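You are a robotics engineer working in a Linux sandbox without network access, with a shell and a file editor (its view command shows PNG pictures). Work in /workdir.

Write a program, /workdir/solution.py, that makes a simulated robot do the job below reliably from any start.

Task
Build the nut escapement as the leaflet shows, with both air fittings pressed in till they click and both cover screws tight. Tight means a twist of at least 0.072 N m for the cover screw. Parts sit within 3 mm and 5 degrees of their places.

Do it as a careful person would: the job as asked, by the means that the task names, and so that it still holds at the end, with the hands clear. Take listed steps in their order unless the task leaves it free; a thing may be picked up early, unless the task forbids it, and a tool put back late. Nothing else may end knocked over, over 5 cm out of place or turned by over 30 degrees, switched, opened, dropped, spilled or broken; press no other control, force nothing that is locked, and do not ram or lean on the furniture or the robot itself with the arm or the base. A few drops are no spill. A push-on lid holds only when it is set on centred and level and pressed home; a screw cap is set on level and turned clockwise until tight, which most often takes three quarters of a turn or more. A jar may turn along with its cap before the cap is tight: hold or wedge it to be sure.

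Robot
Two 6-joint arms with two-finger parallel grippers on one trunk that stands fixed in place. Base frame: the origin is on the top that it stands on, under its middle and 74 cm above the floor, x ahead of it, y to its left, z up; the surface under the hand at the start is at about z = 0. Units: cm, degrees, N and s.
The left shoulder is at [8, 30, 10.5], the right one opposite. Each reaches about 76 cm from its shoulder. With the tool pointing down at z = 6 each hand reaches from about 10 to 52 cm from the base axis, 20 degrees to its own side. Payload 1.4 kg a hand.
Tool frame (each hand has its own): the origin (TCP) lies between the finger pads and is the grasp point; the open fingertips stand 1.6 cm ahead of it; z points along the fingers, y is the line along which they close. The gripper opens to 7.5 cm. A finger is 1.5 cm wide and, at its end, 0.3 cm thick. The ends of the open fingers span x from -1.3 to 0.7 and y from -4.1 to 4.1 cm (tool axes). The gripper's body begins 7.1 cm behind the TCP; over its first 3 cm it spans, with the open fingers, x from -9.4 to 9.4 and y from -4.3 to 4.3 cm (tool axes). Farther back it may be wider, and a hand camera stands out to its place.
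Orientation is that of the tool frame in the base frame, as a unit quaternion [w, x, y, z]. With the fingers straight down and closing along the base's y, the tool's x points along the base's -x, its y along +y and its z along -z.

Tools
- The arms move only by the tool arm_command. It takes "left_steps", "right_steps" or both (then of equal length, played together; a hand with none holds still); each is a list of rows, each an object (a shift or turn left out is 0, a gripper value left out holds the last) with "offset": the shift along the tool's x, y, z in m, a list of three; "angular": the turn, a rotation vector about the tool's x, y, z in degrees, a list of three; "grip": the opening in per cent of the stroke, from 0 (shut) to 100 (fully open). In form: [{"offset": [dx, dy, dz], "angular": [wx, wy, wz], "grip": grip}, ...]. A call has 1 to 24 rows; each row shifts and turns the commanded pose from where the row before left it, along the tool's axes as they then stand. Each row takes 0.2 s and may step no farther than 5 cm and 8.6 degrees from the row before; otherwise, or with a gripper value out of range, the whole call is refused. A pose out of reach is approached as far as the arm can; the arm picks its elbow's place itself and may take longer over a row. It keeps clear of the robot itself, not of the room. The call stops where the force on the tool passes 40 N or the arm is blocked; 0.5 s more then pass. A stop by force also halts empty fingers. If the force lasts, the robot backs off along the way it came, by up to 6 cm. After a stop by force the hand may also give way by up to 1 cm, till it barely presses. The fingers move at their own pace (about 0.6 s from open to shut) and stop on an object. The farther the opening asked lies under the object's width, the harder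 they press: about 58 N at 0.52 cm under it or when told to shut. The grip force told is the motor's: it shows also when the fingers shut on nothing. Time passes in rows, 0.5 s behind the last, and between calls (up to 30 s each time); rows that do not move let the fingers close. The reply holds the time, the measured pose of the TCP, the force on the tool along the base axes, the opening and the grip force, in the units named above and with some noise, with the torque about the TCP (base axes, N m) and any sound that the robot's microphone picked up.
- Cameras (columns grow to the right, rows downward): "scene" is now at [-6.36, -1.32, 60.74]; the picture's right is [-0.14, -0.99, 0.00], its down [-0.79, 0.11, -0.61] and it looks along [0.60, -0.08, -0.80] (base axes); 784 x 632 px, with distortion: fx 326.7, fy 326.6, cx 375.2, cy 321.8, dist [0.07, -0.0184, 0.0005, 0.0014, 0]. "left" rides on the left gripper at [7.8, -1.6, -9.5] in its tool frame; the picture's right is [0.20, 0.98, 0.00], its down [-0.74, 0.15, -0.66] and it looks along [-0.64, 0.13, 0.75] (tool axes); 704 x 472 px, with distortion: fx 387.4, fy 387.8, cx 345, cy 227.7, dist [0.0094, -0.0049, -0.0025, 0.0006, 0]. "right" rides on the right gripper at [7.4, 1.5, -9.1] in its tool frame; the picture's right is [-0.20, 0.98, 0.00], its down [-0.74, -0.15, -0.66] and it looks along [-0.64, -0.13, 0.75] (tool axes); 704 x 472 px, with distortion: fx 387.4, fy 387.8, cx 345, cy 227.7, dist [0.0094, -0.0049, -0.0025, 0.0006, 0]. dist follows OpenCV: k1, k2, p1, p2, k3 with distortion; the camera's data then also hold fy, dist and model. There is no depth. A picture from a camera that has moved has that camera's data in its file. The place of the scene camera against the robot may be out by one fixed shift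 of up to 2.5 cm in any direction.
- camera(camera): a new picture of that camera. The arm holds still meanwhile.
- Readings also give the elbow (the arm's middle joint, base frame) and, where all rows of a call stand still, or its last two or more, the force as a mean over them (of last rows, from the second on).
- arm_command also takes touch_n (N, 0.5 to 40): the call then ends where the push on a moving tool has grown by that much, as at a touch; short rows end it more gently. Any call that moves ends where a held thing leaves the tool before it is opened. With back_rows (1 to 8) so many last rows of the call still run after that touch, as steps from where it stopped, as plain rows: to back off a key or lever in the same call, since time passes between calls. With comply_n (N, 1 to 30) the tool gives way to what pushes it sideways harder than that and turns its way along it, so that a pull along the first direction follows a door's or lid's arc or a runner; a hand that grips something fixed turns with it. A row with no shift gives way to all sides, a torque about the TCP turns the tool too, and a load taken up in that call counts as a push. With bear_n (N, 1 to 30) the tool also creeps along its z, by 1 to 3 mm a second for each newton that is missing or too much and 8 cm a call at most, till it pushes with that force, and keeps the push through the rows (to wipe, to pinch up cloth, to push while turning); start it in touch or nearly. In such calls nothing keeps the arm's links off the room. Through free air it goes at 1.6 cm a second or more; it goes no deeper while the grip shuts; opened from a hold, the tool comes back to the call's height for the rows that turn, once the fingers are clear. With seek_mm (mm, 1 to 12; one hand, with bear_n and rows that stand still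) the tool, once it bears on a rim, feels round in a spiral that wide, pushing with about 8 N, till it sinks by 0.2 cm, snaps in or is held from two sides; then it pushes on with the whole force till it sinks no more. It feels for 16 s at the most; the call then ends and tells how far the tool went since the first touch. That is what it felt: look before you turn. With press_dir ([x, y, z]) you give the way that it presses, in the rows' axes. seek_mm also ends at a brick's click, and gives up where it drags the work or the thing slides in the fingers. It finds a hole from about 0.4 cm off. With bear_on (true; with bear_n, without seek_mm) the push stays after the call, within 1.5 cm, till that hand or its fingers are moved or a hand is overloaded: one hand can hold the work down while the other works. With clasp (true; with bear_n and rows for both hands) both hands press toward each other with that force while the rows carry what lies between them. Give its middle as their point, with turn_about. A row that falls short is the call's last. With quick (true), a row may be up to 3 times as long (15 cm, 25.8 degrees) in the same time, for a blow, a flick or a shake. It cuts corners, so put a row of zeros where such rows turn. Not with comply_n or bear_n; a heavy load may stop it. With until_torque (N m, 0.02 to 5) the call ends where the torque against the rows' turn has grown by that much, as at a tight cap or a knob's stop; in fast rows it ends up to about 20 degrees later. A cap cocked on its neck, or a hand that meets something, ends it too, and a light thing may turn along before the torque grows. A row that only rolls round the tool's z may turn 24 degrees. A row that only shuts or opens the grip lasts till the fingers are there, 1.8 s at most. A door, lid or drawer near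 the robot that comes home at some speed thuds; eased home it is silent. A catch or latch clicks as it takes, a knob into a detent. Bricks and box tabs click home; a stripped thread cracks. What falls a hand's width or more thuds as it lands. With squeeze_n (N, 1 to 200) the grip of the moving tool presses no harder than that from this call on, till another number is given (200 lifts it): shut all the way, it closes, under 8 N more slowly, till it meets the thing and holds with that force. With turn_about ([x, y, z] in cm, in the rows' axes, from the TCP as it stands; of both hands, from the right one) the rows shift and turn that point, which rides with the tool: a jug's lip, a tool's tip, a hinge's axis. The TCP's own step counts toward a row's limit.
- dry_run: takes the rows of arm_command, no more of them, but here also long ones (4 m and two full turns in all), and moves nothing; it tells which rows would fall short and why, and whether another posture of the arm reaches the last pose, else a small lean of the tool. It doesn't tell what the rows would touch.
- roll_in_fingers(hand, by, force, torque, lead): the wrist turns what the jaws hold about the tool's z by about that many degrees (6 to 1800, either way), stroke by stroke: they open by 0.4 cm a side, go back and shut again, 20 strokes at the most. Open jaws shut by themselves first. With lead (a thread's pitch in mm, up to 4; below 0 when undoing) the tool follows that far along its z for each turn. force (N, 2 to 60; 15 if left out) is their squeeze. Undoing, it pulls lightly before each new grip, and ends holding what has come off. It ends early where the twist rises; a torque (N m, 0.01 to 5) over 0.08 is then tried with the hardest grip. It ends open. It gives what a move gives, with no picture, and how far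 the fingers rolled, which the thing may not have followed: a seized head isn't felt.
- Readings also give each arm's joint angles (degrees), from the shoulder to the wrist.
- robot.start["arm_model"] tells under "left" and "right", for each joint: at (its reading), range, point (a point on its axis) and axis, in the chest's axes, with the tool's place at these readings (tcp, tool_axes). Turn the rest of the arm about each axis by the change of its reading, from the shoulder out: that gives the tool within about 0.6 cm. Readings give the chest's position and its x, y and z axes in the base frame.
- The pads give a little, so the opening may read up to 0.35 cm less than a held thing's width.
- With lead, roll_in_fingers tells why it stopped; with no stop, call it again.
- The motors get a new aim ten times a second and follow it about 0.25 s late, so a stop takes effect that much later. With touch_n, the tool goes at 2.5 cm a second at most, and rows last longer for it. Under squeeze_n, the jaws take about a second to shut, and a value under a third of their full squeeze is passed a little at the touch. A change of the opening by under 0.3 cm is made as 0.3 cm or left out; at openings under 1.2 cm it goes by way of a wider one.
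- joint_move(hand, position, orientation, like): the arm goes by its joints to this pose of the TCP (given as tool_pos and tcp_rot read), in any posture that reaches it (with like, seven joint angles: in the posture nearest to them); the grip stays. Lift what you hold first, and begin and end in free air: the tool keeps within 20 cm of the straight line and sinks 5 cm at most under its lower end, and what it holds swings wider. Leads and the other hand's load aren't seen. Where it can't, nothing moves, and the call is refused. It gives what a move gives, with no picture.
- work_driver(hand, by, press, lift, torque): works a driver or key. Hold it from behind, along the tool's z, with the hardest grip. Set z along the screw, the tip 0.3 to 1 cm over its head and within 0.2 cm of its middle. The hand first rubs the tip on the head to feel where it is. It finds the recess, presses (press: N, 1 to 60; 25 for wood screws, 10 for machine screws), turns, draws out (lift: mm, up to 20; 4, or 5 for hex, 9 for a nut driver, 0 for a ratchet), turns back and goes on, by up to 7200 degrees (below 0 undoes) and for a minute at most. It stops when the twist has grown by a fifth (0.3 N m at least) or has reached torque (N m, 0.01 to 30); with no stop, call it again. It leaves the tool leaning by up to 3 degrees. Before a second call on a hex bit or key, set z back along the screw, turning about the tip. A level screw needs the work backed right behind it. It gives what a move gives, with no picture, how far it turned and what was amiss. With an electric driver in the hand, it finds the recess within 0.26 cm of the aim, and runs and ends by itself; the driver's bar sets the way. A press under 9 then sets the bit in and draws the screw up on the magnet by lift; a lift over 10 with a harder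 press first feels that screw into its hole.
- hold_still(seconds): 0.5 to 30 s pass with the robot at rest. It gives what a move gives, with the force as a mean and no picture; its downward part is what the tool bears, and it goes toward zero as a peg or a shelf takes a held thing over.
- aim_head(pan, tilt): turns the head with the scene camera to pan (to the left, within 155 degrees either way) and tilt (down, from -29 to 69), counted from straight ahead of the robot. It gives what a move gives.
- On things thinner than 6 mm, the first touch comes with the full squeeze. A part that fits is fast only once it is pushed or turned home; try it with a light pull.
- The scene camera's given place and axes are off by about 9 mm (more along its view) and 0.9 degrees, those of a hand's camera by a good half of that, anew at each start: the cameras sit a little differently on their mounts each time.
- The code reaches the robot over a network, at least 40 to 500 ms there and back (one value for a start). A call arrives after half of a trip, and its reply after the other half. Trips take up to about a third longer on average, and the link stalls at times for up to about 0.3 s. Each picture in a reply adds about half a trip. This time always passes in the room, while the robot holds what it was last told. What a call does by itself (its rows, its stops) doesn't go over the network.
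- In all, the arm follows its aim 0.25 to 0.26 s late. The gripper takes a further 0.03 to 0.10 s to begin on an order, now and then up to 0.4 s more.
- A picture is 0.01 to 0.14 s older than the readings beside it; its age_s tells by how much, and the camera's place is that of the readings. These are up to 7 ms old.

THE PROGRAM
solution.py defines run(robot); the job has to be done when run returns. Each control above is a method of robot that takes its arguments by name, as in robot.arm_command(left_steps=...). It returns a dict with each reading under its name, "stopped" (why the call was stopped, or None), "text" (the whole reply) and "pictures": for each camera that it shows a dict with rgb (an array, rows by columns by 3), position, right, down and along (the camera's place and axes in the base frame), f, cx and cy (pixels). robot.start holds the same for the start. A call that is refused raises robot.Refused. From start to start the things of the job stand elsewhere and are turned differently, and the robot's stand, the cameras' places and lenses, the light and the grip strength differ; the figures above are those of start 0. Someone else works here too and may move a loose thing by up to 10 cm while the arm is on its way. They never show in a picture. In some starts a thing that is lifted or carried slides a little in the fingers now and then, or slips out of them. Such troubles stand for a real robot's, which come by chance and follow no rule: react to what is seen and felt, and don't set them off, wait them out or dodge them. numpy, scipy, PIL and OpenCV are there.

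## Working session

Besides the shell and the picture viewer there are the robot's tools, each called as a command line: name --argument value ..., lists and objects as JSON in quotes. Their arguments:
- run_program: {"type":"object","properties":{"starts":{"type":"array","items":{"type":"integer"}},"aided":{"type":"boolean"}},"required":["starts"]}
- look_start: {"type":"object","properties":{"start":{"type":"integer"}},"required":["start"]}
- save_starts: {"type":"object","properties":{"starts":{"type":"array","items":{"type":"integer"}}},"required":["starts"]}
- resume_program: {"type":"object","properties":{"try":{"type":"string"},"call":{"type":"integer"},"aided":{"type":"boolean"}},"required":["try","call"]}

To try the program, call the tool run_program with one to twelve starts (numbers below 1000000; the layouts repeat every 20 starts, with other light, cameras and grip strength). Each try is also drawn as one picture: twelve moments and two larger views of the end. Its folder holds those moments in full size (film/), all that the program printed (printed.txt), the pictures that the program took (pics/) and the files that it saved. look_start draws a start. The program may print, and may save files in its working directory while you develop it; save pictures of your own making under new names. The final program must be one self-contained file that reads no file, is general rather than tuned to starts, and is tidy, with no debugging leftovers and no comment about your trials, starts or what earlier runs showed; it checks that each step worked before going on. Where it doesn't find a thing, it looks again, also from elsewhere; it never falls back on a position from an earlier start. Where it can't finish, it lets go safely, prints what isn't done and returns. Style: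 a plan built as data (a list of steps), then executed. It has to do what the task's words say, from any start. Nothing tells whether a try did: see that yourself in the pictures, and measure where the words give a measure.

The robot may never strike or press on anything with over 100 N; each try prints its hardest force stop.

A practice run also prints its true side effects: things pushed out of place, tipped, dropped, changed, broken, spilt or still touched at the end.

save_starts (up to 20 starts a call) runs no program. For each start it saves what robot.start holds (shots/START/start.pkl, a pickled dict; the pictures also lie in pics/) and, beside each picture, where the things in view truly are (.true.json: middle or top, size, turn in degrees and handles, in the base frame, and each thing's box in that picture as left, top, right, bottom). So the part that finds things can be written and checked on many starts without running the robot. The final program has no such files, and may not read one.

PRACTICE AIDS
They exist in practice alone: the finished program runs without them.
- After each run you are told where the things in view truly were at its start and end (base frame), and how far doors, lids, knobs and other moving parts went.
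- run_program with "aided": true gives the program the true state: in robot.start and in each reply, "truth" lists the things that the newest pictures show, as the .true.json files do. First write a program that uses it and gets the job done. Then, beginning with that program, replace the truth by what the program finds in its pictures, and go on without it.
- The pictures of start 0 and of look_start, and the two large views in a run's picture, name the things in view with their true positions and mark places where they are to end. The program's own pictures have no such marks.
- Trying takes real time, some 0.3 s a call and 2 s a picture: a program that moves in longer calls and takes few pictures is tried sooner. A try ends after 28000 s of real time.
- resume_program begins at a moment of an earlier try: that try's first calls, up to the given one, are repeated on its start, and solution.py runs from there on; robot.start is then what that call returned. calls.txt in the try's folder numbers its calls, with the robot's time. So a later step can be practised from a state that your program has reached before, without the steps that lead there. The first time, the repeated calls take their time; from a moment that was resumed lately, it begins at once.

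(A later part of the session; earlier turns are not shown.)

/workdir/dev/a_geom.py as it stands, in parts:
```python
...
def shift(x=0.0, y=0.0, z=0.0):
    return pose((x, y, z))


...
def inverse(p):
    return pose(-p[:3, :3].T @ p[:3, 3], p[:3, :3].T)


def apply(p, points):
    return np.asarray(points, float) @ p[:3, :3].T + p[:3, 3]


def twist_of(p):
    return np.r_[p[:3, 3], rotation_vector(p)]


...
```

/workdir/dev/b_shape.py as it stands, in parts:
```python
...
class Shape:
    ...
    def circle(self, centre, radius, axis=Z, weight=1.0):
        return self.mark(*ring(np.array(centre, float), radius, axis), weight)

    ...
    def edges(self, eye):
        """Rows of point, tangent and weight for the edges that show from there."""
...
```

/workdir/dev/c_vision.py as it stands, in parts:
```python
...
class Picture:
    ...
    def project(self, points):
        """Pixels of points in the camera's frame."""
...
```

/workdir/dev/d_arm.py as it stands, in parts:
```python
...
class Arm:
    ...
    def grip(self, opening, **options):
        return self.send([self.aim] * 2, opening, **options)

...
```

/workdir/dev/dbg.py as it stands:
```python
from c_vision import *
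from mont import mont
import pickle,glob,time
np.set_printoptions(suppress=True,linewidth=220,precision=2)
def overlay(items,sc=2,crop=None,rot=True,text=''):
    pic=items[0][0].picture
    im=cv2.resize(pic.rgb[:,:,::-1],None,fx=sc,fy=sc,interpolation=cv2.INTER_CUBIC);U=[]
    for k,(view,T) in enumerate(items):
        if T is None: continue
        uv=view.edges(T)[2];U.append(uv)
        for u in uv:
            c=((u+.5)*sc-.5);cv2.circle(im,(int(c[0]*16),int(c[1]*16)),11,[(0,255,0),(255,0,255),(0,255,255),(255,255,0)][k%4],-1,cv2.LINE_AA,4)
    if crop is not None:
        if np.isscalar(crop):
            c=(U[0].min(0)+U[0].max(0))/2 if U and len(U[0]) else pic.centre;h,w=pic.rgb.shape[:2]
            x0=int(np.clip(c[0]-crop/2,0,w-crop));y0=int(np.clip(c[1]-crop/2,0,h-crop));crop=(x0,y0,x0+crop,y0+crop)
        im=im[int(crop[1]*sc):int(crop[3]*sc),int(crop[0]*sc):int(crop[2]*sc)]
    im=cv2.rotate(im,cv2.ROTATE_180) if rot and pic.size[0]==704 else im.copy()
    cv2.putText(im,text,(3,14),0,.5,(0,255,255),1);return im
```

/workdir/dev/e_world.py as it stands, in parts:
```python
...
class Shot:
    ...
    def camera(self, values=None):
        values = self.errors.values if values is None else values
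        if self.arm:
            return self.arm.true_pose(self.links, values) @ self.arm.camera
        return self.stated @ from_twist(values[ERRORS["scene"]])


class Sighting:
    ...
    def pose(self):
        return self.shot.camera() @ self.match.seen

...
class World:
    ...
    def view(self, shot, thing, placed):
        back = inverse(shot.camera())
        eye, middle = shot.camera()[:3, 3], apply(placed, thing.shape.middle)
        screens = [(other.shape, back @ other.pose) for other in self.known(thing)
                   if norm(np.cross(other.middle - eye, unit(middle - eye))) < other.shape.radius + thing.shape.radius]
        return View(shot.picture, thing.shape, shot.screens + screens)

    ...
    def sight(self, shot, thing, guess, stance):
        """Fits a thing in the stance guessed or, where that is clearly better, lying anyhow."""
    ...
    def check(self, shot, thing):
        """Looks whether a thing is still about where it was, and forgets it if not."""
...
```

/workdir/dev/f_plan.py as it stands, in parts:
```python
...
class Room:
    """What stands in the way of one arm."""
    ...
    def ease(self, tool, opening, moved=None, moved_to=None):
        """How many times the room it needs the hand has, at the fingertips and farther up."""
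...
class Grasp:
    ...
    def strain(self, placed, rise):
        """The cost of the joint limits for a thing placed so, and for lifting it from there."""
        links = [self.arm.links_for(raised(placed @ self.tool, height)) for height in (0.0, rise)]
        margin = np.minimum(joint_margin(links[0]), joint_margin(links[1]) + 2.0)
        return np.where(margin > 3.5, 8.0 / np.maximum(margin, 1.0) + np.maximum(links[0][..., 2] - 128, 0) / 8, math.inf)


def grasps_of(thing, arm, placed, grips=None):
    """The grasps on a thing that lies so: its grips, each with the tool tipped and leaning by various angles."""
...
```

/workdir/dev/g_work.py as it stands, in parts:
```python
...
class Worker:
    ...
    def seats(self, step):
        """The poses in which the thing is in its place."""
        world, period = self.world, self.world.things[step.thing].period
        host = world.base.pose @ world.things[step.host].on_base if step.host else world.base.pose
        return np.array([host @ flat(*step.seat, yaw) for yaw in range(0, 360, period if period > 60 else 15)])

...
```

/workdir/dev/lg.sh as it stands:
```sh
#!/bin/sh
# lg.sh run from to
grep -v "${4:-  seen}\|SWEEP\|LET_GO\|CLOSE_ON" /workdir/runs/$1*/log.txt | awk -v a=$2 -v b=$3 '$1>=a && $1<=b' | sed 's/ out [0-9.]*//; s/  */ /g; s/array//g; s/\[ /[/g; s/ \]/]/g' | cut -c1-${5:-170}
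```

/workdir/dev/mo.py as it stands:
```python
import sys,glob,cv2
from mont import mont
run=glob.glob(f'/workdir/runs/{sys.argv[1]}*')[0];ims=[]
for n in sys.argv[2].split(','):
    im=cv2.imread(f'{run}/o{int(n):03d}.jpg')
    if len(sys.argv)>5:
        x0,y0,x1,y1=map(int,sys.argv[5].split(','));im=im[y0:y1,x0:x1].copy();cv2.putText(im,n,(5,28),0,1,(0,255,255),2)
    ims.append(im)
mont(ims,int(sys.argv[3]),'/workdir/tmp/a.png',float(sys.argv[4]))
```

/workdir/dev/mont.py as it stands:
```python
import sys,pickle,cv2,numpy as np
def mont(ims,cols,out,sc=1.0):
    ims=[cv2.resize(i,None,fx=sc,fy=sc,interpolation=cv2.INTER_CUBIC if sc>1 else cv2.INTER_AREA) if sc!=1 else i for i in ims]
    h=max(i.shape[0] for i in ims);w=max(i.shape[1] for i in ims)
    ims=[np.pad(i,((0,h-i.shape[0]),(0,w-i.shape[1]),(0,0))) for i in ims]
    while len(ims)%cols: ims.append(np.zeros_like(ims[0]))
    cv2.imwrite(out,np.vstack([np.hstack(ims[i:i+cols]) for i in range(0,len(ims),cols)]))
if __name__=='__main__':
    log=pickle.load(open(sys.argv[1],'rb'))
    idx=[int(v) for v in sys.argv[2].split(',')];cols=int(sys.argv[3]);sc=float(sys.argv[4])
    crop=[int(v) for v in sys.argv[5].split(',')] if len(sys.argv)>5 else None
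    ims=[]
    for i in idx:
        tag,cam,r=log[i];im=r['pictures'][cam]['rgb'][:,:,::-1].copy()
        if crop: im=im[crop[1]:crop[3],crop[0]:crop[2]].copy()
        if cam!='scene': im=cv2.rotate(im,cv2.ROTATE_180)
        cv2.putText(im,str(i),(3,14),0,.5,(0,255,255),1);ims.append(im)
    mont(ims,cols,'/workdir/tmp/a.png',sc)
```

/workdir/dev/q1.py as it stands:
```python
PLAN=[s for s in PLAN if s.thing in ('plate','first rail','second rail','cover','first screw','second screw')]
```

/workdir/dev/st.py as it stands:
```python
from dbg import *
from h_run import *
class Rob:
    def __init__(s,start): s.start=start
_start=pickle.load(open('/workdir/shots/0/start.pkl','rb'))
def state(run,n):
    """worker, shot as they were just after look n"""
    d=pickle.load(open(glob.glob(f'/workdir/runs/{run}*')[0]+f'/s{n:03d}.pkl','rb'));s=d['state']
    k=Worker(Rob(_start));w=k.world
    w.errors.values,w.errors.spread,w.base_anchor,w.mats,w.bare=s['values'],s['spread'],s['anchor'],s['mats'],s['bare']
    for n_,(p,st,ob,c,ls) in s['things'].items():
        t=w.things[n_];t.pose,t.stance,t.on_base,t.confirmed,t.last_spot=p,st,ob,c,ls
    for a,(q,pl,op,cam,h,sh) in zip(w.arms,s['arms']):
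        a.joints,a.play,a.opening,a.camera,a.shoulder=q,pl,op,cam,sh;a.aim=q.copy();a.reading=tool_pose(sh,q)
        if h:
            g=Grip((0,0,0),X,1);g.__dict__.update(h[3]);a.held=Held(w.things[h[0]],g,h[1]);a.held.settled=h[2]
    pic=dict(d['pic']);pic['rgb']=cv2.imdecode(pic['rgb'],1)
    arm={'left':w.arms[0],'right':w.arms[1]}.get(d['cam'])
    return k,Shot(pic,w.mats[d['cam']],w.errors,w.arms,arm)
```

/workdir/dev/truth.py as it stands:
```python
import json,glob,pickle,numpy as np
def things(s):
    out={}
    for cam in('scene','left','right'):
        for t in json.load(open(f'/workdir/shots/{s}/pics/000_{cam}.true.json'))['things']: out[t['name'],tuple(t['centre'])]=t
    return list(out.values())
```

run_program --starts '[41,26,29,30]' --aided true

```text
start 41: the program ran to its end; ended at 206 s after 67 calls; force stops 0; side effects: none; picture: runs/021_start41/film.png
truly, at the start (base frame, cm): brass wear plate middle [22.8, 14.8, 1.6], turned -117.0 degrees; track rail middle [28.6, 11.8, 1.7], turned -117.0 degrees; track rail middle [32.7, 9.7, 1.7], turned -117.0 degrees; amber cover middle [47.7, 25.3, 0.9], turned -147.0 degrees; white shuttle middle [46.3, -18.5, 1.4], turned 123.0 degrees; red guide middle [28.8, -27.6, 0.9], turned 108.0 degrees; air cylinder middle [28.5, -35.4, 1.4], turned -27.0 degrees; orange sensor middle [22.3, -25.5, 2.6], turned -42.0 degrees; air fitting middle [21.0, -39.0, 0.6], turned -126.0 degrees; air fitting middle [23.2, -34.6, 0.6], turned 87.0 degrees; cover screw middle [45.2, -32.3, 2.4], turned -94.0 degrees; cover screw middle [44.9, -36.6, 2.4], turned -94.0 degrees; fitting stand middle [38.0, -31.5, 1.2], turned -90.0 degrees; screw holder middle [45.0, -34.5,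 1.3], turned -94.0 degrees; cover rest middle [46.5, 15.5, 0.6], turned -90.0 degrees; plate rest middle [26.8, 12.7, 0.6], turned -117.0 degrees
truly, at the end (base frame, cm): brass wear plate middle [28.6, 0.4, 4.4], turned -100.0 degrees; track rail middle [28.6, 11.8, 1.7], turned -117.0 degrees; track rail middle [32.7, 9.7, 1.7], turned -117.0 degrees; amber cover middle [47.7, 25.3, 0.9], turned -147.0 degrees; white shuttle middle [46.3, -18.5, 1.4], turned 123.0 degrees; red guide middle [28.8, -27.6, 0.9], turned 108.0 degrees; air cylinder middle [28.5, -35.4, 1.4], turned -27.0 degrees; orange sensor middle [22.3, -25.5, 2.6], turned -42.0 degrees; air fitting middle [21.0, -39.0, 0.6], turned -126.0 degrees; air fitting middle [23.2, -34.6, 0.6], turned 87.0 degrees; cover screw middle [45.2, -32.3, 2.4], turned -94.0 degrees; cover screw middle [44.9, -36.6, 2.4], turned -94.0 degrees; fitting stand middle [38.0, -31.5, 1.2], turned -90.0 degrees; screw holder middle [45.0, -34.5, 1.3], turned -94.0 degrees; plate rest middle [26.8, 12.7, 0.6], turned -117.0 degrees; escapement base middle [32.7, -7.8, 2.2], turned -90.0 degrees
Setback: the plate slipped out of the fingers.
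Setback: no grasp fits the plate where it lies.
Not done: plate, first rail, second rail, cover, first screw, second screw.
fitted 0 pics 21 cpu 59

start 26: the program ran to its end; ended at 394 s after 227 calls; force stops 0; side effects: none; picture: runs/021_start26/film.png
truly, at the start (base frame, cm): brass wear plate middle [20.9, 15.0, 1.6], turned -83.0 degrees; track rail middle [27.4, 15.7, 1.7], turned -83.0 degrees; track rail middle [31.9, 16.3, 1.7], turned -83.0 degrees; amber cover middle [43.4, 23.3, 2.1], turned 98.0 degrees; white shuttle middle [34.4, -42.2, 1.4], turned 178.0 degrees; red guide middle [18.8, -21.7, 0.9], turned -142.0 degrees; air cylinder middle [23.2, -35.1, 1.4], turned -140.0 degrees; orange sensor middle [56.2, -26.0, 2.6], turned 129.0 degrees; air fitting middle [20.8, -28.4, 0.6], turned -178.0 degrees; air fitting middle [27.6, -16.0, 0.6], turned 11.0 degrees; cover screw middle [44.1, -21.0, 2.4], turned -89.0 degrees; cover screw middle [44.2, -25.4, 2.4], turned -89.0 degrees; fitting stand middle [38.0, -26.5, 1.2], turned -90.0 degrees; cover rest middle [43.1, 25.6, 0.6], turned -117.0 degrees; screw holder middle [44.1, -23.2, 1.3], turned -89.0 degrees; plate rest middle [25.4, 15.5, 0.6], turned -83.0 degrees
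truly, at the end (base frame, cm): brass wear plate middle [29.5, 0.0, 2.2], turned -90.0 degrees; track rail middle [27.8, 0.0, 3.1], turned -90.0 degrees; amber cover middle [29.5, 0.0, 4.5], turned -90.0 degrees; white shuttle middle [34.4, -42.2, 1.4], turned 178.0 degrees; red guide middle [18.8, -21.7, 0.9], turned -142.0 degrees; air cylinder middle [23.2, -35.1, 1.4], turned -140.0 degrees; orange sensor middle [56.2, -26.0, 2.6], turned 129.0 degrees; air fitting middle [20.8, -28.4, 0.6], turned -178.0 degrees; air fitting middle [27.6, -16.0, 0.6], turned 11.0 degrees; cover screw middle [44.1, -21.0, 2.4], turned -89.0 degrees; cover screw middle [44.2, -25.4, 2.4], turned -89.0 degrees; fitting stand middle [38.0, -26.5, 1.2], turned -90.0 degrees; cover rest middle [43.1, 25.6, 0.6], turned -117.0 degrees; plate rest middle [25.4, 15.5, 0.6], turned -83.0 degrees; screw holder middle [44.1, -23.2, 1.3], turned -89.0 degrees
Setback: no grasp fits the first screw where it lies.
Setback: no grasp fits the first screw where it lies.
Not done: first screw, second screw.
fitted 4 pics 46 cpu 78

start 29: the program ran to its end; ended at 305 s after 158 calls; force stops 0; side effects: none; picture: runs/021_start29/film.png
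truly, at the start (base frame, cm): brass wear plate middle [26.4, 31.1, 1.6], turned -125.0 degrees; track rail middle [31.7, 27.3, 1.7], turned -125.0 degrees; track rail middle [35.5, 24.7, 1.7], turned -125.0 degrees; amber cover middle [44.2, 41.3, 0.9], turned -106.0 degrees; white shuttle middle [17.8, -2.0, 1.4], turned 135.0 degrees; red guide middle [18.6, 15.9, 0.9], turned -60.0 degrees; air cylinder middle [26.6, -10.3, 1.4], turned -20.0 degrees; orange sensor middle [52.5, -15.8, 2.6], turned -114.0 degrees; air fitting middle [31.6, -14.1, 0.6], turned 99.0 degrees; air fitting middle [28.8, -25.5, 0.6], turned 23.0 degrees; cover screw middle [44.6, -13.1, 2.4], turned -80.0 degrees; cover screw middle [45.4, -17.4, 2.4], turned -80.0 degrees; cover rest middle [44.8, 31.2, 0.6], turned -101.0 degrees; plate rest middle [30.1, 28.5, 0.6], turned -125.0 degrees; fitting stand middle [38.0, -16.5, 1.2], turned -90.0 degrees; screw holder middle [45.0, -15.3, 1.3], turned -80.0 degrees
truly, at the end (base frame, cm): brass wear plate middle [29.5, 10.0, 2.2], turned 90.0 degrees; track rail middle [27.9, 10.0, 3.1], turned 90.0 degrees; amber cover middle [29.5, 10.0, 4.5], turned -90.0 degrees; white shuttle middle [17.8, -2.0, 1.4], turned 135.0 degrees; red guide middle [18.6, 15.9, 0.9], turned -60.0 degrees; air cylinder middle [26.6, -10.3, 1.4], turned -20.0 degrees; orange sensor middle [52.5, -15.8, 2.6], turned -114.0 degrees; air fitting middle [31.6, -14.1, 0.6], turned 99.0 degrees; air fitting middle [28.8, -25.5, 0.6], turned 23.0 degrees; cover screw middle [44.6, -13.1, 2.4], turned -80.0 degrees; cover screw middle [45.4, -17.4, 2.4], turned -80.0 degrees; plate rest middle [30.1, 28.5, 0.6], turned -125.0 degrees; cover rest middle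 [44.8, 31.2, 0.6], turned -100.0 degrees; fitting stand middle [38.0, -16.5, 1.2], turned -90.0 degrees; screw holder middle [45.0, -15.3, 1.3], turned -80.0 degrees
Setback: no grasp fits the first screw where it lies.
Setback: no grasp fits the first screw where it lies.
Not done: first screw, second screw.
fitted 4 pics 35 cpu 72

start 30: the program ran to its end; ended at 368 s after 196 calls; force stops 0; side effects: none; picture: runs/021_start30/film.png
truly, at the start (base frame, cm): brass wear plate middle [16.4, 23.6, 1.6], turned -67.0 degrees; track rail middle [22.4, 26.1, 1.7], turned -67.0 degrees; track rail middle [26.6, 27.9, 1.7], turned -67.0 degrees; amber cover middle [47.1, 31.4, 2.1], turned -75.0 degrees; white shuttle middle [19.2, -15.1, 1.4], turned 60.0 degrees; red guide middle [18.0, 3.1, 0.9], turned 74.0 degrees; air cylinder middle [21.2, -25.9, 1.4], turned -86.0 degrees; orange sensor middle [36.1, -32.5, 2.6], turned 88.0 degrees; air fitting middle [17.7, 9.3, 0.6], turned 133.0 degrees; air fitting middle [31.3, -27.0, 0.6], turned 120.0 degrees; cover screw middle [46.0, -22.7, 2.4], turned -108.0 degrees; cover screw middle [44.6, -26.9, 2.4], turned -108.0 degrees; screw holder middle [45.3, -24.8, 1.3], turned -108.0 degrees; fitting stand middle [38.0, -21.5, 1.2], turned -90.0 degrees; cover rest middle [48.1, 30.1, 0.6], turned -60.0 degrees; plate rest middle [20.5, 25.3, 0.6], turned -67.0 degrees
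truly, at the end (base frame, cm): brass wear plate middle [29.5, 5.0, 2.2], turned -90.0 degrees; track rail middle [27.9, 5.0, 3.1], turned -90.0 degrees; amber cover middle [29.5, 5.0, 4.5], turned -90.0 degrees; white shuttle middle [19.2, -15.1, 1.4], turned 60.0 degrees; red guide middle [18.0, 3.1, 0.9], turned 74.0 degrees; air cylinder middle [21.2, -25.9, 1.4], turned -86.0 degrees; orange sensor middle [36.1, -32.5, 2.6], turned 88.0 degrees; air fitting middle [17.7, 9.3, 0.6], turned 133.0 degrees; air fitting middle [31.3, -27.0, 0.6], turned 120.0 degrees; cover screw middle [44.6, -26.9, 2.4], turned -108.0 degrees; plate rest middle [20.5, 25.3, 0.6], turned -67.0 degrees; fitting stand middle [38.0, -21.5, 1.2], turned -90.0 degrees; cover rest middle [48.1, 30.1, 0.6], turned -60.0 degrees; screw holder middle [45.3, -24.8, 1.3], turned -108.0 degrees
Setback: no grasp fits the first screw where it lies.
Setback: no grasp fits the first screw where it lies.
Not done: first screw, second screw.
fitted 4 pics 37 cpu 63
```

```bash
cd /workdir/dev; python3 - <<'E'
from truth import things
for s in range(20):
    T=things(s)
    print(s,[(t['centre'],t['yaw'],t['tilt']) for t in T if t['name'] in('amber cover','cover rest')],[(t['name'],t['tilt']) for t in T if t['tilt'] not in(0,88) and 'cover' not in t['name']], [t['centre'][:2] for t in T if t['name']=='screw holder'][:1])
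E
sh lg.sh 021_start29 270 900 XXXX 150 | tail; cat > t33.py <<'E'
from st import *
np.set_printoptions(precision=2,suppress=True)
import sys
k,sh=state('021_start29',35);w=k.world
th=w.things['first screw'];print(th.pose,th.stance,th.confirmed)
st=PLAN[9];seats=k.seats(st)
for arm in w.arms:
    room=Room(w,arm)
    for g,sq in grasps_of(th,arm,th.pose):
        if not sq: continue
        s=g.strain(th.pose,2.5)
        if s<99 and abs(g.grip.axis[0])>.99: print(arm.side,g.grip.point,'%.2f %.2f'%(g.cost,s),np.array(room.ease(th.pose@g.tool,g.grip.width+1,th,th.pose)),np.array(room.ease(th.pose@g.tool,g.grip.width+.6,th,th.pose)),np.array(room.ease(seats[0]@g.tool,g.grip.width+.6,th,seats[0])),g.strain(seats,4.3).min())
E
python3 t33.py
```

```text
0 [([42.0, 30.3, 0.9], -54.0, 0), ([38.3, 21.3, 0.6], -100.0, 0)] [] [[45.6, -27.4]]
1 [([47.7, 25.3, 0.9], -147.0, 0), ([46.5, 15.5, 0.6], -90.0, 0)] [] [[45.0, -34.5]]
2 [([44.0, 14.9, 1.8], -92.0, 8), ([46.4, 20.1, 0.6], -97.0, 0)] [] [[47.0, -25.2]]
3 [([53.4, 36.1, 0.9], 6.0, 0), ([48.8, 28.6, 0.6], -77.0, 0)] [] [[45.2, -23.7]]
4 [([51.3, 41.4, 0.9], -172.0, 0), ([44.5, 34.6, 0.6], -96.0, 0)] [] []
5 [([50.1, 24.4, 0.9], 18.0, 0), ([46.5, 15.5, 0.6], -90.0, 0)] [] [[46.0, -28.1]]
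6 [([43.4, 23.3, 2.1], 98.0, 0), ([43.1, 25.6, 0.6], -117.0, 0)] [] [[44.1, -23.2]]
7 [([46.6, 25.8, 1.8], -86.0, 23), ([42.8, 21.5, 0.6], -90.0, 0)] [] [[47.9, -23.6]]
8 [([53.8, 37.3, 0.9], 88.0, 0), ([48.1, 29.2, 0.6], -126.0, 0)] [] [[45.9, -15.1]]
9 [([44.2, 41.3, 0.9], -106.0, 0), ([44.8, 31.2, 0.6], -101.0, 0)] [] [[45.0, -15.3]]
10 [([47.1, 31.4, 2.1], -75.0, 0), ([48.1, 30.1, 0.6], -60.0, 0)] [] [[45.3, -24.8]]
11 [([45.5, 42.2, 1.8], 179.0, 24), ([43.4, 37.8, 0.6], -86.0, 0)] [] [[40.9, -11.1]]
12 [([39.3, 18.6, 1.7], 65.0, 8), ([33.8, 13.4, 0.6], -100.0, 0)] [] [[48.8, -29.8]]
13 [([48.4, 49.9, 1.7], -47.0, 20), ([44.1, 46.3, 0.6], -111.0, 0)] [] []
14 [([45.7, 53.5, 1.8], -118.0, 8), ([43.4, 48.0, 0.6], -99.0, 0)] [] [[45.5, -0.4]]
15 [([42.0, 25.1, 2.1], 86.0, 0), ([40.4, 22.8, 0.6], -113.0, 0)] [] [[50.0, -21.8]]
16 [([37.4, 33.0, 1.5], -57.0, 15), ([36.8, 23.4, 0.6], -62.0, 0)] [] [[40.6, -25.7]]
17 [([50.1, 35.8, 1.6], -124.0, 7), ([45.6, 28.9, 0.6], -97.0, 0)] [] [[47.0, -20.7]]
18 [([33.4, 48.6, 2.1], 73.0, 11), ([34.6, 51.9, 0.6], -107.0, 0)] [] []
19 [([38.1, 26.8, 0.9], -103.0, 0), ([43.2, 18.8, 0.6], -56.0, 0)] [] [[41.8, -21.7]]
 276.2 #34 plan first screw None True None
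 294.7 #35 seen sensor [52.91 -15.81 2.56] yaw 37 tilt 0 sup 0.87 in 0.55 vis 1.00 
 294.7 #35 forget first screw
 294.7 #35 seen first screw [52.4 -1.35 0.4] yaw -180 tilt 87 sup 0.85 in 0.99 vis 0.33 
 294.7 #35 plan first screw None True None
 294.7 #35 SETBACK no grasp fits the first screw where it lies
 294.7 #35 RECOVER
 298.6 #35 plan first screw None True None
 298.6 #35 SETBACK no grasp fits the first screw where it lies
 298.6 #35 RECOVER
[[  1.    -0.     0.    55.52]
 [  0.     1.     0.   -17.83]
 [ -0.    -0.     1.     0.47]
 [  0.     0.     0.     1.  ]] [[1.   0.   0.   0.  ]
 [0.   1.   0.   0.  ]
 [0.   0.   1.   0.45]
 [0.   0.   0.   1.  ]] False
right [0.   0.   3.65] 1.15 1.09 [3.26 3.59] [2.08 3.59] [-4.6   7.52] 0.481057183407629
right [0.   0.   3.65] 2.04 0.82 [3.43 6.13] [2.05 6.13] [-4.63  3.96] 0.42081505034898603
```

```bash
cd /workdir/dev; sh lg.sh 021_start41 100 900 XXXX 170 | tail -42; cat ../runs/021_start41/calls.txt | tail -25 | cut -c1-150
```

```text
 113.1 #14 seen guide [28.26 -28.39 0.89] yaw 107 tilt 0 sup 0.95 in 0.95 vis 0.50 
 113.1 #14 seen sensor [21.77 -26.2 2.63] yaw 47 tilt 0 sup 0.90 in 0.54 vis 0.67 
 124.6 #15 seen stand [37.41 -32.2 1.18] yaw -91 tilt 0 sup 0.93 in 0.95 vis 0.84 
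 124.6 #15 seen cylinder [27.8 -35.87 1.38] yaw -28 tilt 0 sup 0.91 in 0.92 vis 0.80 
 124.6 #15 plan plate ('right', ([0. , 0. , 0.4]), 'tilt 10', ([69., 50., 52., 65., -0., 7.])) True None
 131.0 #16 seen plate [23.2 14.32 1.61] yaw 61 tilt 0 sup 0.95 in 0.96 vis 0.61 
 131.0 #16 seen first rail [32.88 8.96 1.69] yaw 61 tilt 0 sup 0.94 in 0.75 vis 0.68 
 131.0 #16 seen second rail [28.86 11.17 1.69] yaw 61 tilt 0 sup 0.95 in 0.73 vis 0.61 
 131.0 #16 seen cover rest [47.15 14.44 0.54] yaw 87 tilt 1 sup 0.83 in 0.90 vis 0.86 
 131.0 #16 seen plate rest [27.18 12.33 0.49] yaw 61 tilt 1 sup 0.90 in 0.92 vis 0.33 
 131.0 #16 plan plate ('right', ([0. , 0. , 0.4]), 'tilt 10', ([69., 51., 51., 66., -0., 7.])) True None
 138.1 #17 seen plate [22.88 14.33 1.64] yaw 62 tilt 0 sup 0.94 in 0.95 vis 0.81 
 140.1 #17 trim True 0 [-0.05 -0.02 0.07 0.23 -0.22 0.15]
 141.5 #17 trim True 0 [-0.05 -0. 0.03 0.31 -0.15 0.14]
 144.2 #17 forget plate
 144.2 #17 closed 4.77 4.8
 144.2 #17 ENTER
 150.4 #17 CALL arm_command stopped in row 8 (right hand): the held thing left the tool; the commanded pose is now the measured one | []
 150.4 #17 SETBACK the plate slippedof the fingers
 150.4 #17 RECOVER
 156.8 #18 base [0.23 -0.1 0.02 -0.02 -0.48 -0.16] sup 0.70 in 0.83 vis 0.76 n 484 sd [0.005, 0.009, 0.014]
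 156.8 #18 forget plate
 156.8 #18 SITS plate False
 161.4 #19 seen first rail [33.92 11.14 1.75] yaw -119 tilt 19 sup 0.81 in 0.97 vis 0.96 loose
 161.4 #19 seen plate [29.29 0.96 3.17] yaw 80 tilt 12 sup 0.68 in 0.88 vis 0.92 loose
 161.4 #19 plan plate ('left', ([0. , 0. , 0.4]), 'tilt 22', ([-45., 20., 99., 53., 20., 51.])) True None
 176.0 #20 seen driver [50.9 -5.11 1.55] yaw -89 tilt 0 sup 0.95 in 0.97 vis 0.31 
 176.0 #20 seen plate [28.7 0.54 2.23] yaw 83 tilt 14 sup 0.59 in 0.96 vis 0.57 loose
 176.0 #20 plan plate ('right', ([0. , 0. , 0.4]), 'tilt 5', ([57., 31., 84., 59., -2., -27.])) True None
 191.4 #21 seen plate [28.5 -0.32 4.43] yaw 77 tilt 17 sup 0.94 in 0.88 vis 0.66 loose
 191.4 #21 seen first rail [32.79 9.02 1.69] yaw 62 tilt 0 sup 0.94 in 0.99 vis 0.68 
 191.4 #21 seen second rail [28.74 11.17 1.69] yaw 62 tilt 0 sup 0.94 in 0.84 vis 0.96 
 191.4 #21 plan plate None True None
 191.4 #21 SETBACK no grasp fits the plate where it lies
 191.4 #21 RECOVER
43 138.4 s camera
44 140.1 s arm_command
45 141.5 s arm_command
46 143.0 s arm_command
47 144.2 s arm_command
48 146.1 s arm_command
49 147.3 s arm_command
50 150.4 s arm_command
51 151.7 s arm_command
52 153.2 s arm_command
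53 154.3 s joint_move
54 156.8 s arm_command
55 157.1 s camera
56 161.4 s arm_command
57 161.7 s camera
58 170.7 s arm_command
59 176.0 s arm_command
60 176.3 s camera
61 185.8 s arm_command
62 191.4 s arm_command
63 191.8 s camera
64 197.2 s arm_command
65 198.5 s arm_command
66 200.0 s arm_command
67 205.4 s arm_command
```

```bash
cd /workdir/dev; for s in 26 29 30; do echo == $s; grep -h "holder\|screw\|seen stand" ../runs/021_start$s/log.txt | cut -c1-140 | head -24; done; python3 mo.py 021_start29 5,35 2 0.6
```

```text
== 26
  52.9 #11   seen stand [ 36.85 -26.56   1.18] yaw -90 tilt 0 sup 0.95 in 0.88 out 0.93 vis 1.00 
  52.9 #11   seen holder [ 42.93 -23.22   1.29] yaw 91 tilt 0 sup 0.93 in 0.92 out 0.97 vis 1.00 
  96.0 #15   seen stand [ 36.83 -26.6    1.19] yaw -90 tilt 0 sup 0.95 in 0.93 out 0.94 vis 0.79 
  96.0 #15   seen holder [ 42.94 -23.28   1.29] yaw 91 tilt 0 sup 0.93 in 0.96 out 0.95 vis 0.65 
 326.2 #38   plan first screw None True None
 346.9 #39   seen stand [ 36.76 -26.62   1.17] yaw -90 tilt 0 sup 0.95 in 0.99 out 0.98 vis 0.50 
 346.9 #39   seen holder [ 42.9  -23.29   1.26] yaw 91 tilt 0 sup 0.93 in 0.93 out 0.99 vis 0.94 
 346.9 #39   forget first screw
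 349.0 #40   seen stand [ 36.87 -26.48   1.2 ] yaw -90 tilt 0 sup 0.95 in 0.95 out 0.99 vis 0.95 
 349.0 #40   seen holder [ 42.96 -23.17   1.29] yaw 91 tilt 0 sup 0.94 in 0.94 out 0.99 vis 0.96 
 349.0 #40   seen first screw [ 67.29 -20.56   2.38] yaw -0 tilt 0 sup 0.78 in 0.92 out 0.99 vis 0.49 
 349.0 #40   plan first screw None True None
 352.5 #41   forget first screw
 362.2 #44   seen first screw [27.96 19.25  0.31] yaw 93 tilt 87 sup 0.92 in 0.99 out 0.81 vis 0.45 
 362.2 #44   plan first screw None True None
 371.4 #45   forget first screw
 371.4 #45   seen first screw [44.02  4.08  0.29] yaw -166 tilt 87 sup 0.83 in 0.69 out 0.90 vis 0.95 
 371.4 #45   plan first screw None True None
 382.0 #46   seen first screw [44.68  5.14  0.37] yaw 11 tilt 87 sup 0.82 in 0.98 out 0.91 vis 0.46 
 382.0 #46   plan first screw None True None
 382.0 #46 SETBACK no grasp fits the first screw where it lies
 386.5 #46   plan first screw None True None
 386.5 #46 SETBACK no grasp fits the first screw where it lies
== 29
  51.6 #11   seen stand [ 38.4  -16.27   1.16] yaw -90 tilt 0 sup 0.95 in 0.88 out 0.93 vis 1.00 
  51.6 #11   seen holder [ 45.33 -15.     1.29] yaw 101 tilt 0 sup 0.94 in 0.88 out 0.93 vis 1.00 
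 245.7 #32   plan first screw None True None
 265.2 #33   seen holder [ 45.22 -15.12   1.27] yaw 101 tilt 0 sup 0.91 in 0.96 out 0.99 vis 0.93 
 265.2 #33   forget first screw
 265.2 #33   seen first screw [52.72  8.47  0.36] yaw -1 tilt 87 sup 0.77 in 1.00 out 0.71 vis 0.61 
 265.2 #33   plan first screw None True None
 276.2 #34   forget first screw
 276.2 #34   seen first screw [ 55.52 -17.83   2.4 ] yaw 0 tilt 0 sup 0.71 in 0.65 out 0.90 vis 0.65 
 276.2 #34   plan first screw None True None
 294.7 #35   forget first screw
 294.7 #35   seen first screw [52.4  -1.35  0.4 ] yaw -180 tilt 87 sup 0.85 in 0.99 out 0.90 vis 0.33 
 294.7 #35   plan first screw None True None
 294.7 #35 SETBACK no grasp fits the first screw where it lies
 298.6 #35   plan first screw None True None
 298.6 #35 SETBACK no grasp fits the first screw where it lies
== 30
  57.1 #11   seen stand [ 38.99 -21.72   1.19] yaw -89 tilt 0 sup 0.95 in 0.87 out 0.98 vis 1.00 
  57.1 #11   seen holder [ 46.33 -25.01   1.23] yaw 73 tilt 0 sup 0.92 in 0.92 out 0.98 vis 1.00 
  97.6 #14   seen holder [ 46.12 -25.05   1.29] yaw 73 tilt 0 sup 0.90 in 0.95 out 0.97 vis 0.97 
 337.3 #36   plan first screw None True None
 357.5 #37   seen holder [ 46.1  -25.23   1.3 ] yaw 72 tilt 0 sup 0.93 in 0.94 out 0.99 vis 0.93 
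 357.5 #37   forget first screw
 357.5 #37   seen first screw [ 57.57 -21.71   0.33] yaw 88 tilt 87 sup 0.80 in 1.00 out 0.93 vis 0.59 
 357.5 #37   plan first screw None True None
 357.5 #37 SETBACK no grasp fits the first screw where it lies
 361.7 #37   plan first screw None True None
 361.7 #37 SETBACK no grasp fits the first screw where it lies
```

View /workdir/tmp/a.png

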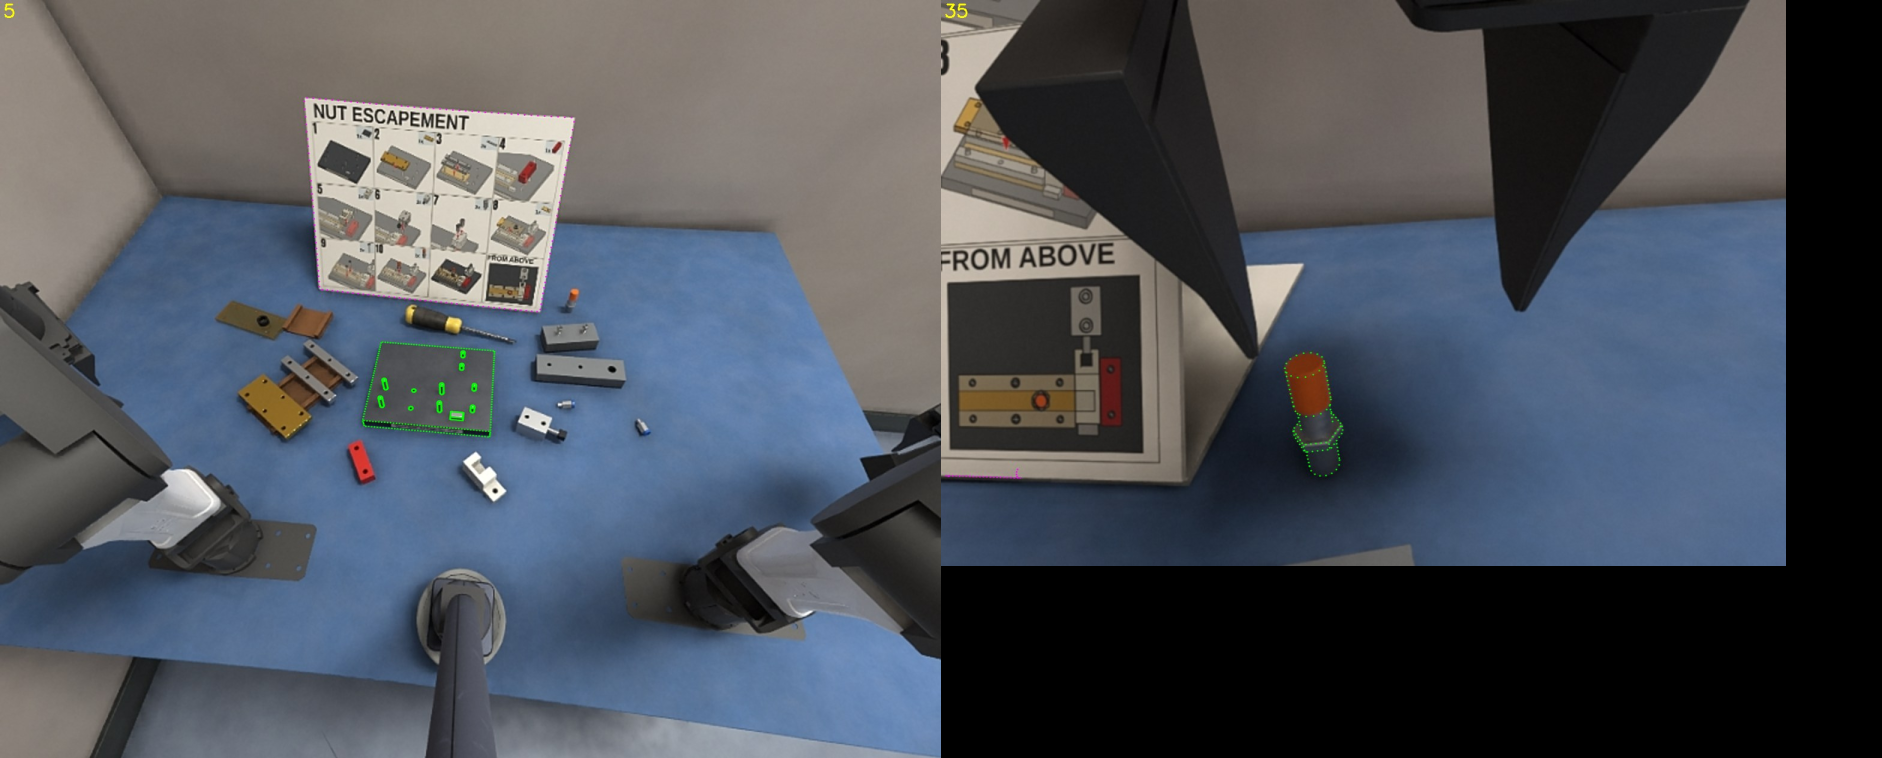

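```bash
cd /workdir/dev; cat > t34.py <<'E'
from st import *
from mont import mont
np.set_printoptions(precision=2,suppress=True)
ims=[]
for run,n in (('021_start29',33),('021_start26',39),('021_start26',40),('021_start30',37)):
    k,sh=state(run,n);w=k.world;h=w.things['holder'];w.check(sh,h)
    c=sh.picture.project(apply(inverse(sh.camera())@h.pose,(0,0,2.6))).astype(int)
    im=cv2.copyMakeBorder(sh.picture.rgb[:,:,::-1],200,200,200,200,0)[c[1]+140:c[1]+260,c[0]+110:c[0]+290]
    im=cv2.resize(im,None,fx=5,fy=5,interpolation=cv2.INTER_CUBIC)
    for x in (-2.2,2.2):
        P=h.pose@shift(x,0,.45);s=w.sight(sh,w.screws[0],P,w.screws[0].stances[0])
        print(run,n,x,twist_of(inverse(h.pose)@s.pose),'sup %.2f in %.2f out %.2f vis %.2f n %d'%(s.match.support,s.inner,s.outer,s.match.in_sight,s.match.count))
        for u in s.view.edges(s.match.seen)[2]:
            p=(u-(c-(90,60))+.5)*5-.5;cv2.circle(im,(int(p[0]),int(p[1])),1,(0,255,0),-1)
    ims.append(cv2.rotate(im,cv2.ROTATE_180))
mont(ims,2,'/workdir/tmp/a.png',1)
E
python3 t34.py
```

```text
021_start29 33 -2.2 [-2.19  0.02  0.44  0.02  0.01 -0.  ] sup 0.87 in 0.99 out 0.06 vis 0.54 n 43
021_start29 33 2.2 [ 2.2  -0.    0.45  0.    0.    0.  ] sup 0.00 in 0.50 out 0.09 vis 0.00 n 0
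021_start26 39 -2.2 [-2.19  0.02  0.44  0.04  0.02 -0.02] sup 0.87 in 0.99 out 0.01 vis 0.52 n 41
021_start26 39 2.2 [2.2  0.   0.45 0.   0.   0.  ] sup 0.00 in 0.50 out 0.02 vis 0.00 n 0
021_start26 40 -2.2 [-2.2   0.03  0.44  0.03  0.02 -0.01] sup 0.89 in 0.99 out 0.01 vis 0.52 n 41
021_start26 40 2.2 [ 2.2   0.    0.45 -0.   -0.   -0.  ] sup 0.00 in 0.50 out 0.01 vis 0.00 n 0
021_start30 37 -2.2 [-2.19  0.01  0.44  0.03 -0.01 -0.01] sup 0.90 in 0.99 out 0.01 vis 0.53 n 42
021_start30 37 2.2 [2.2  0.   0.45 0.   0.   0.  ] sup 0.00 in 0.50 out 0.04 vis 0.00 n 0
```

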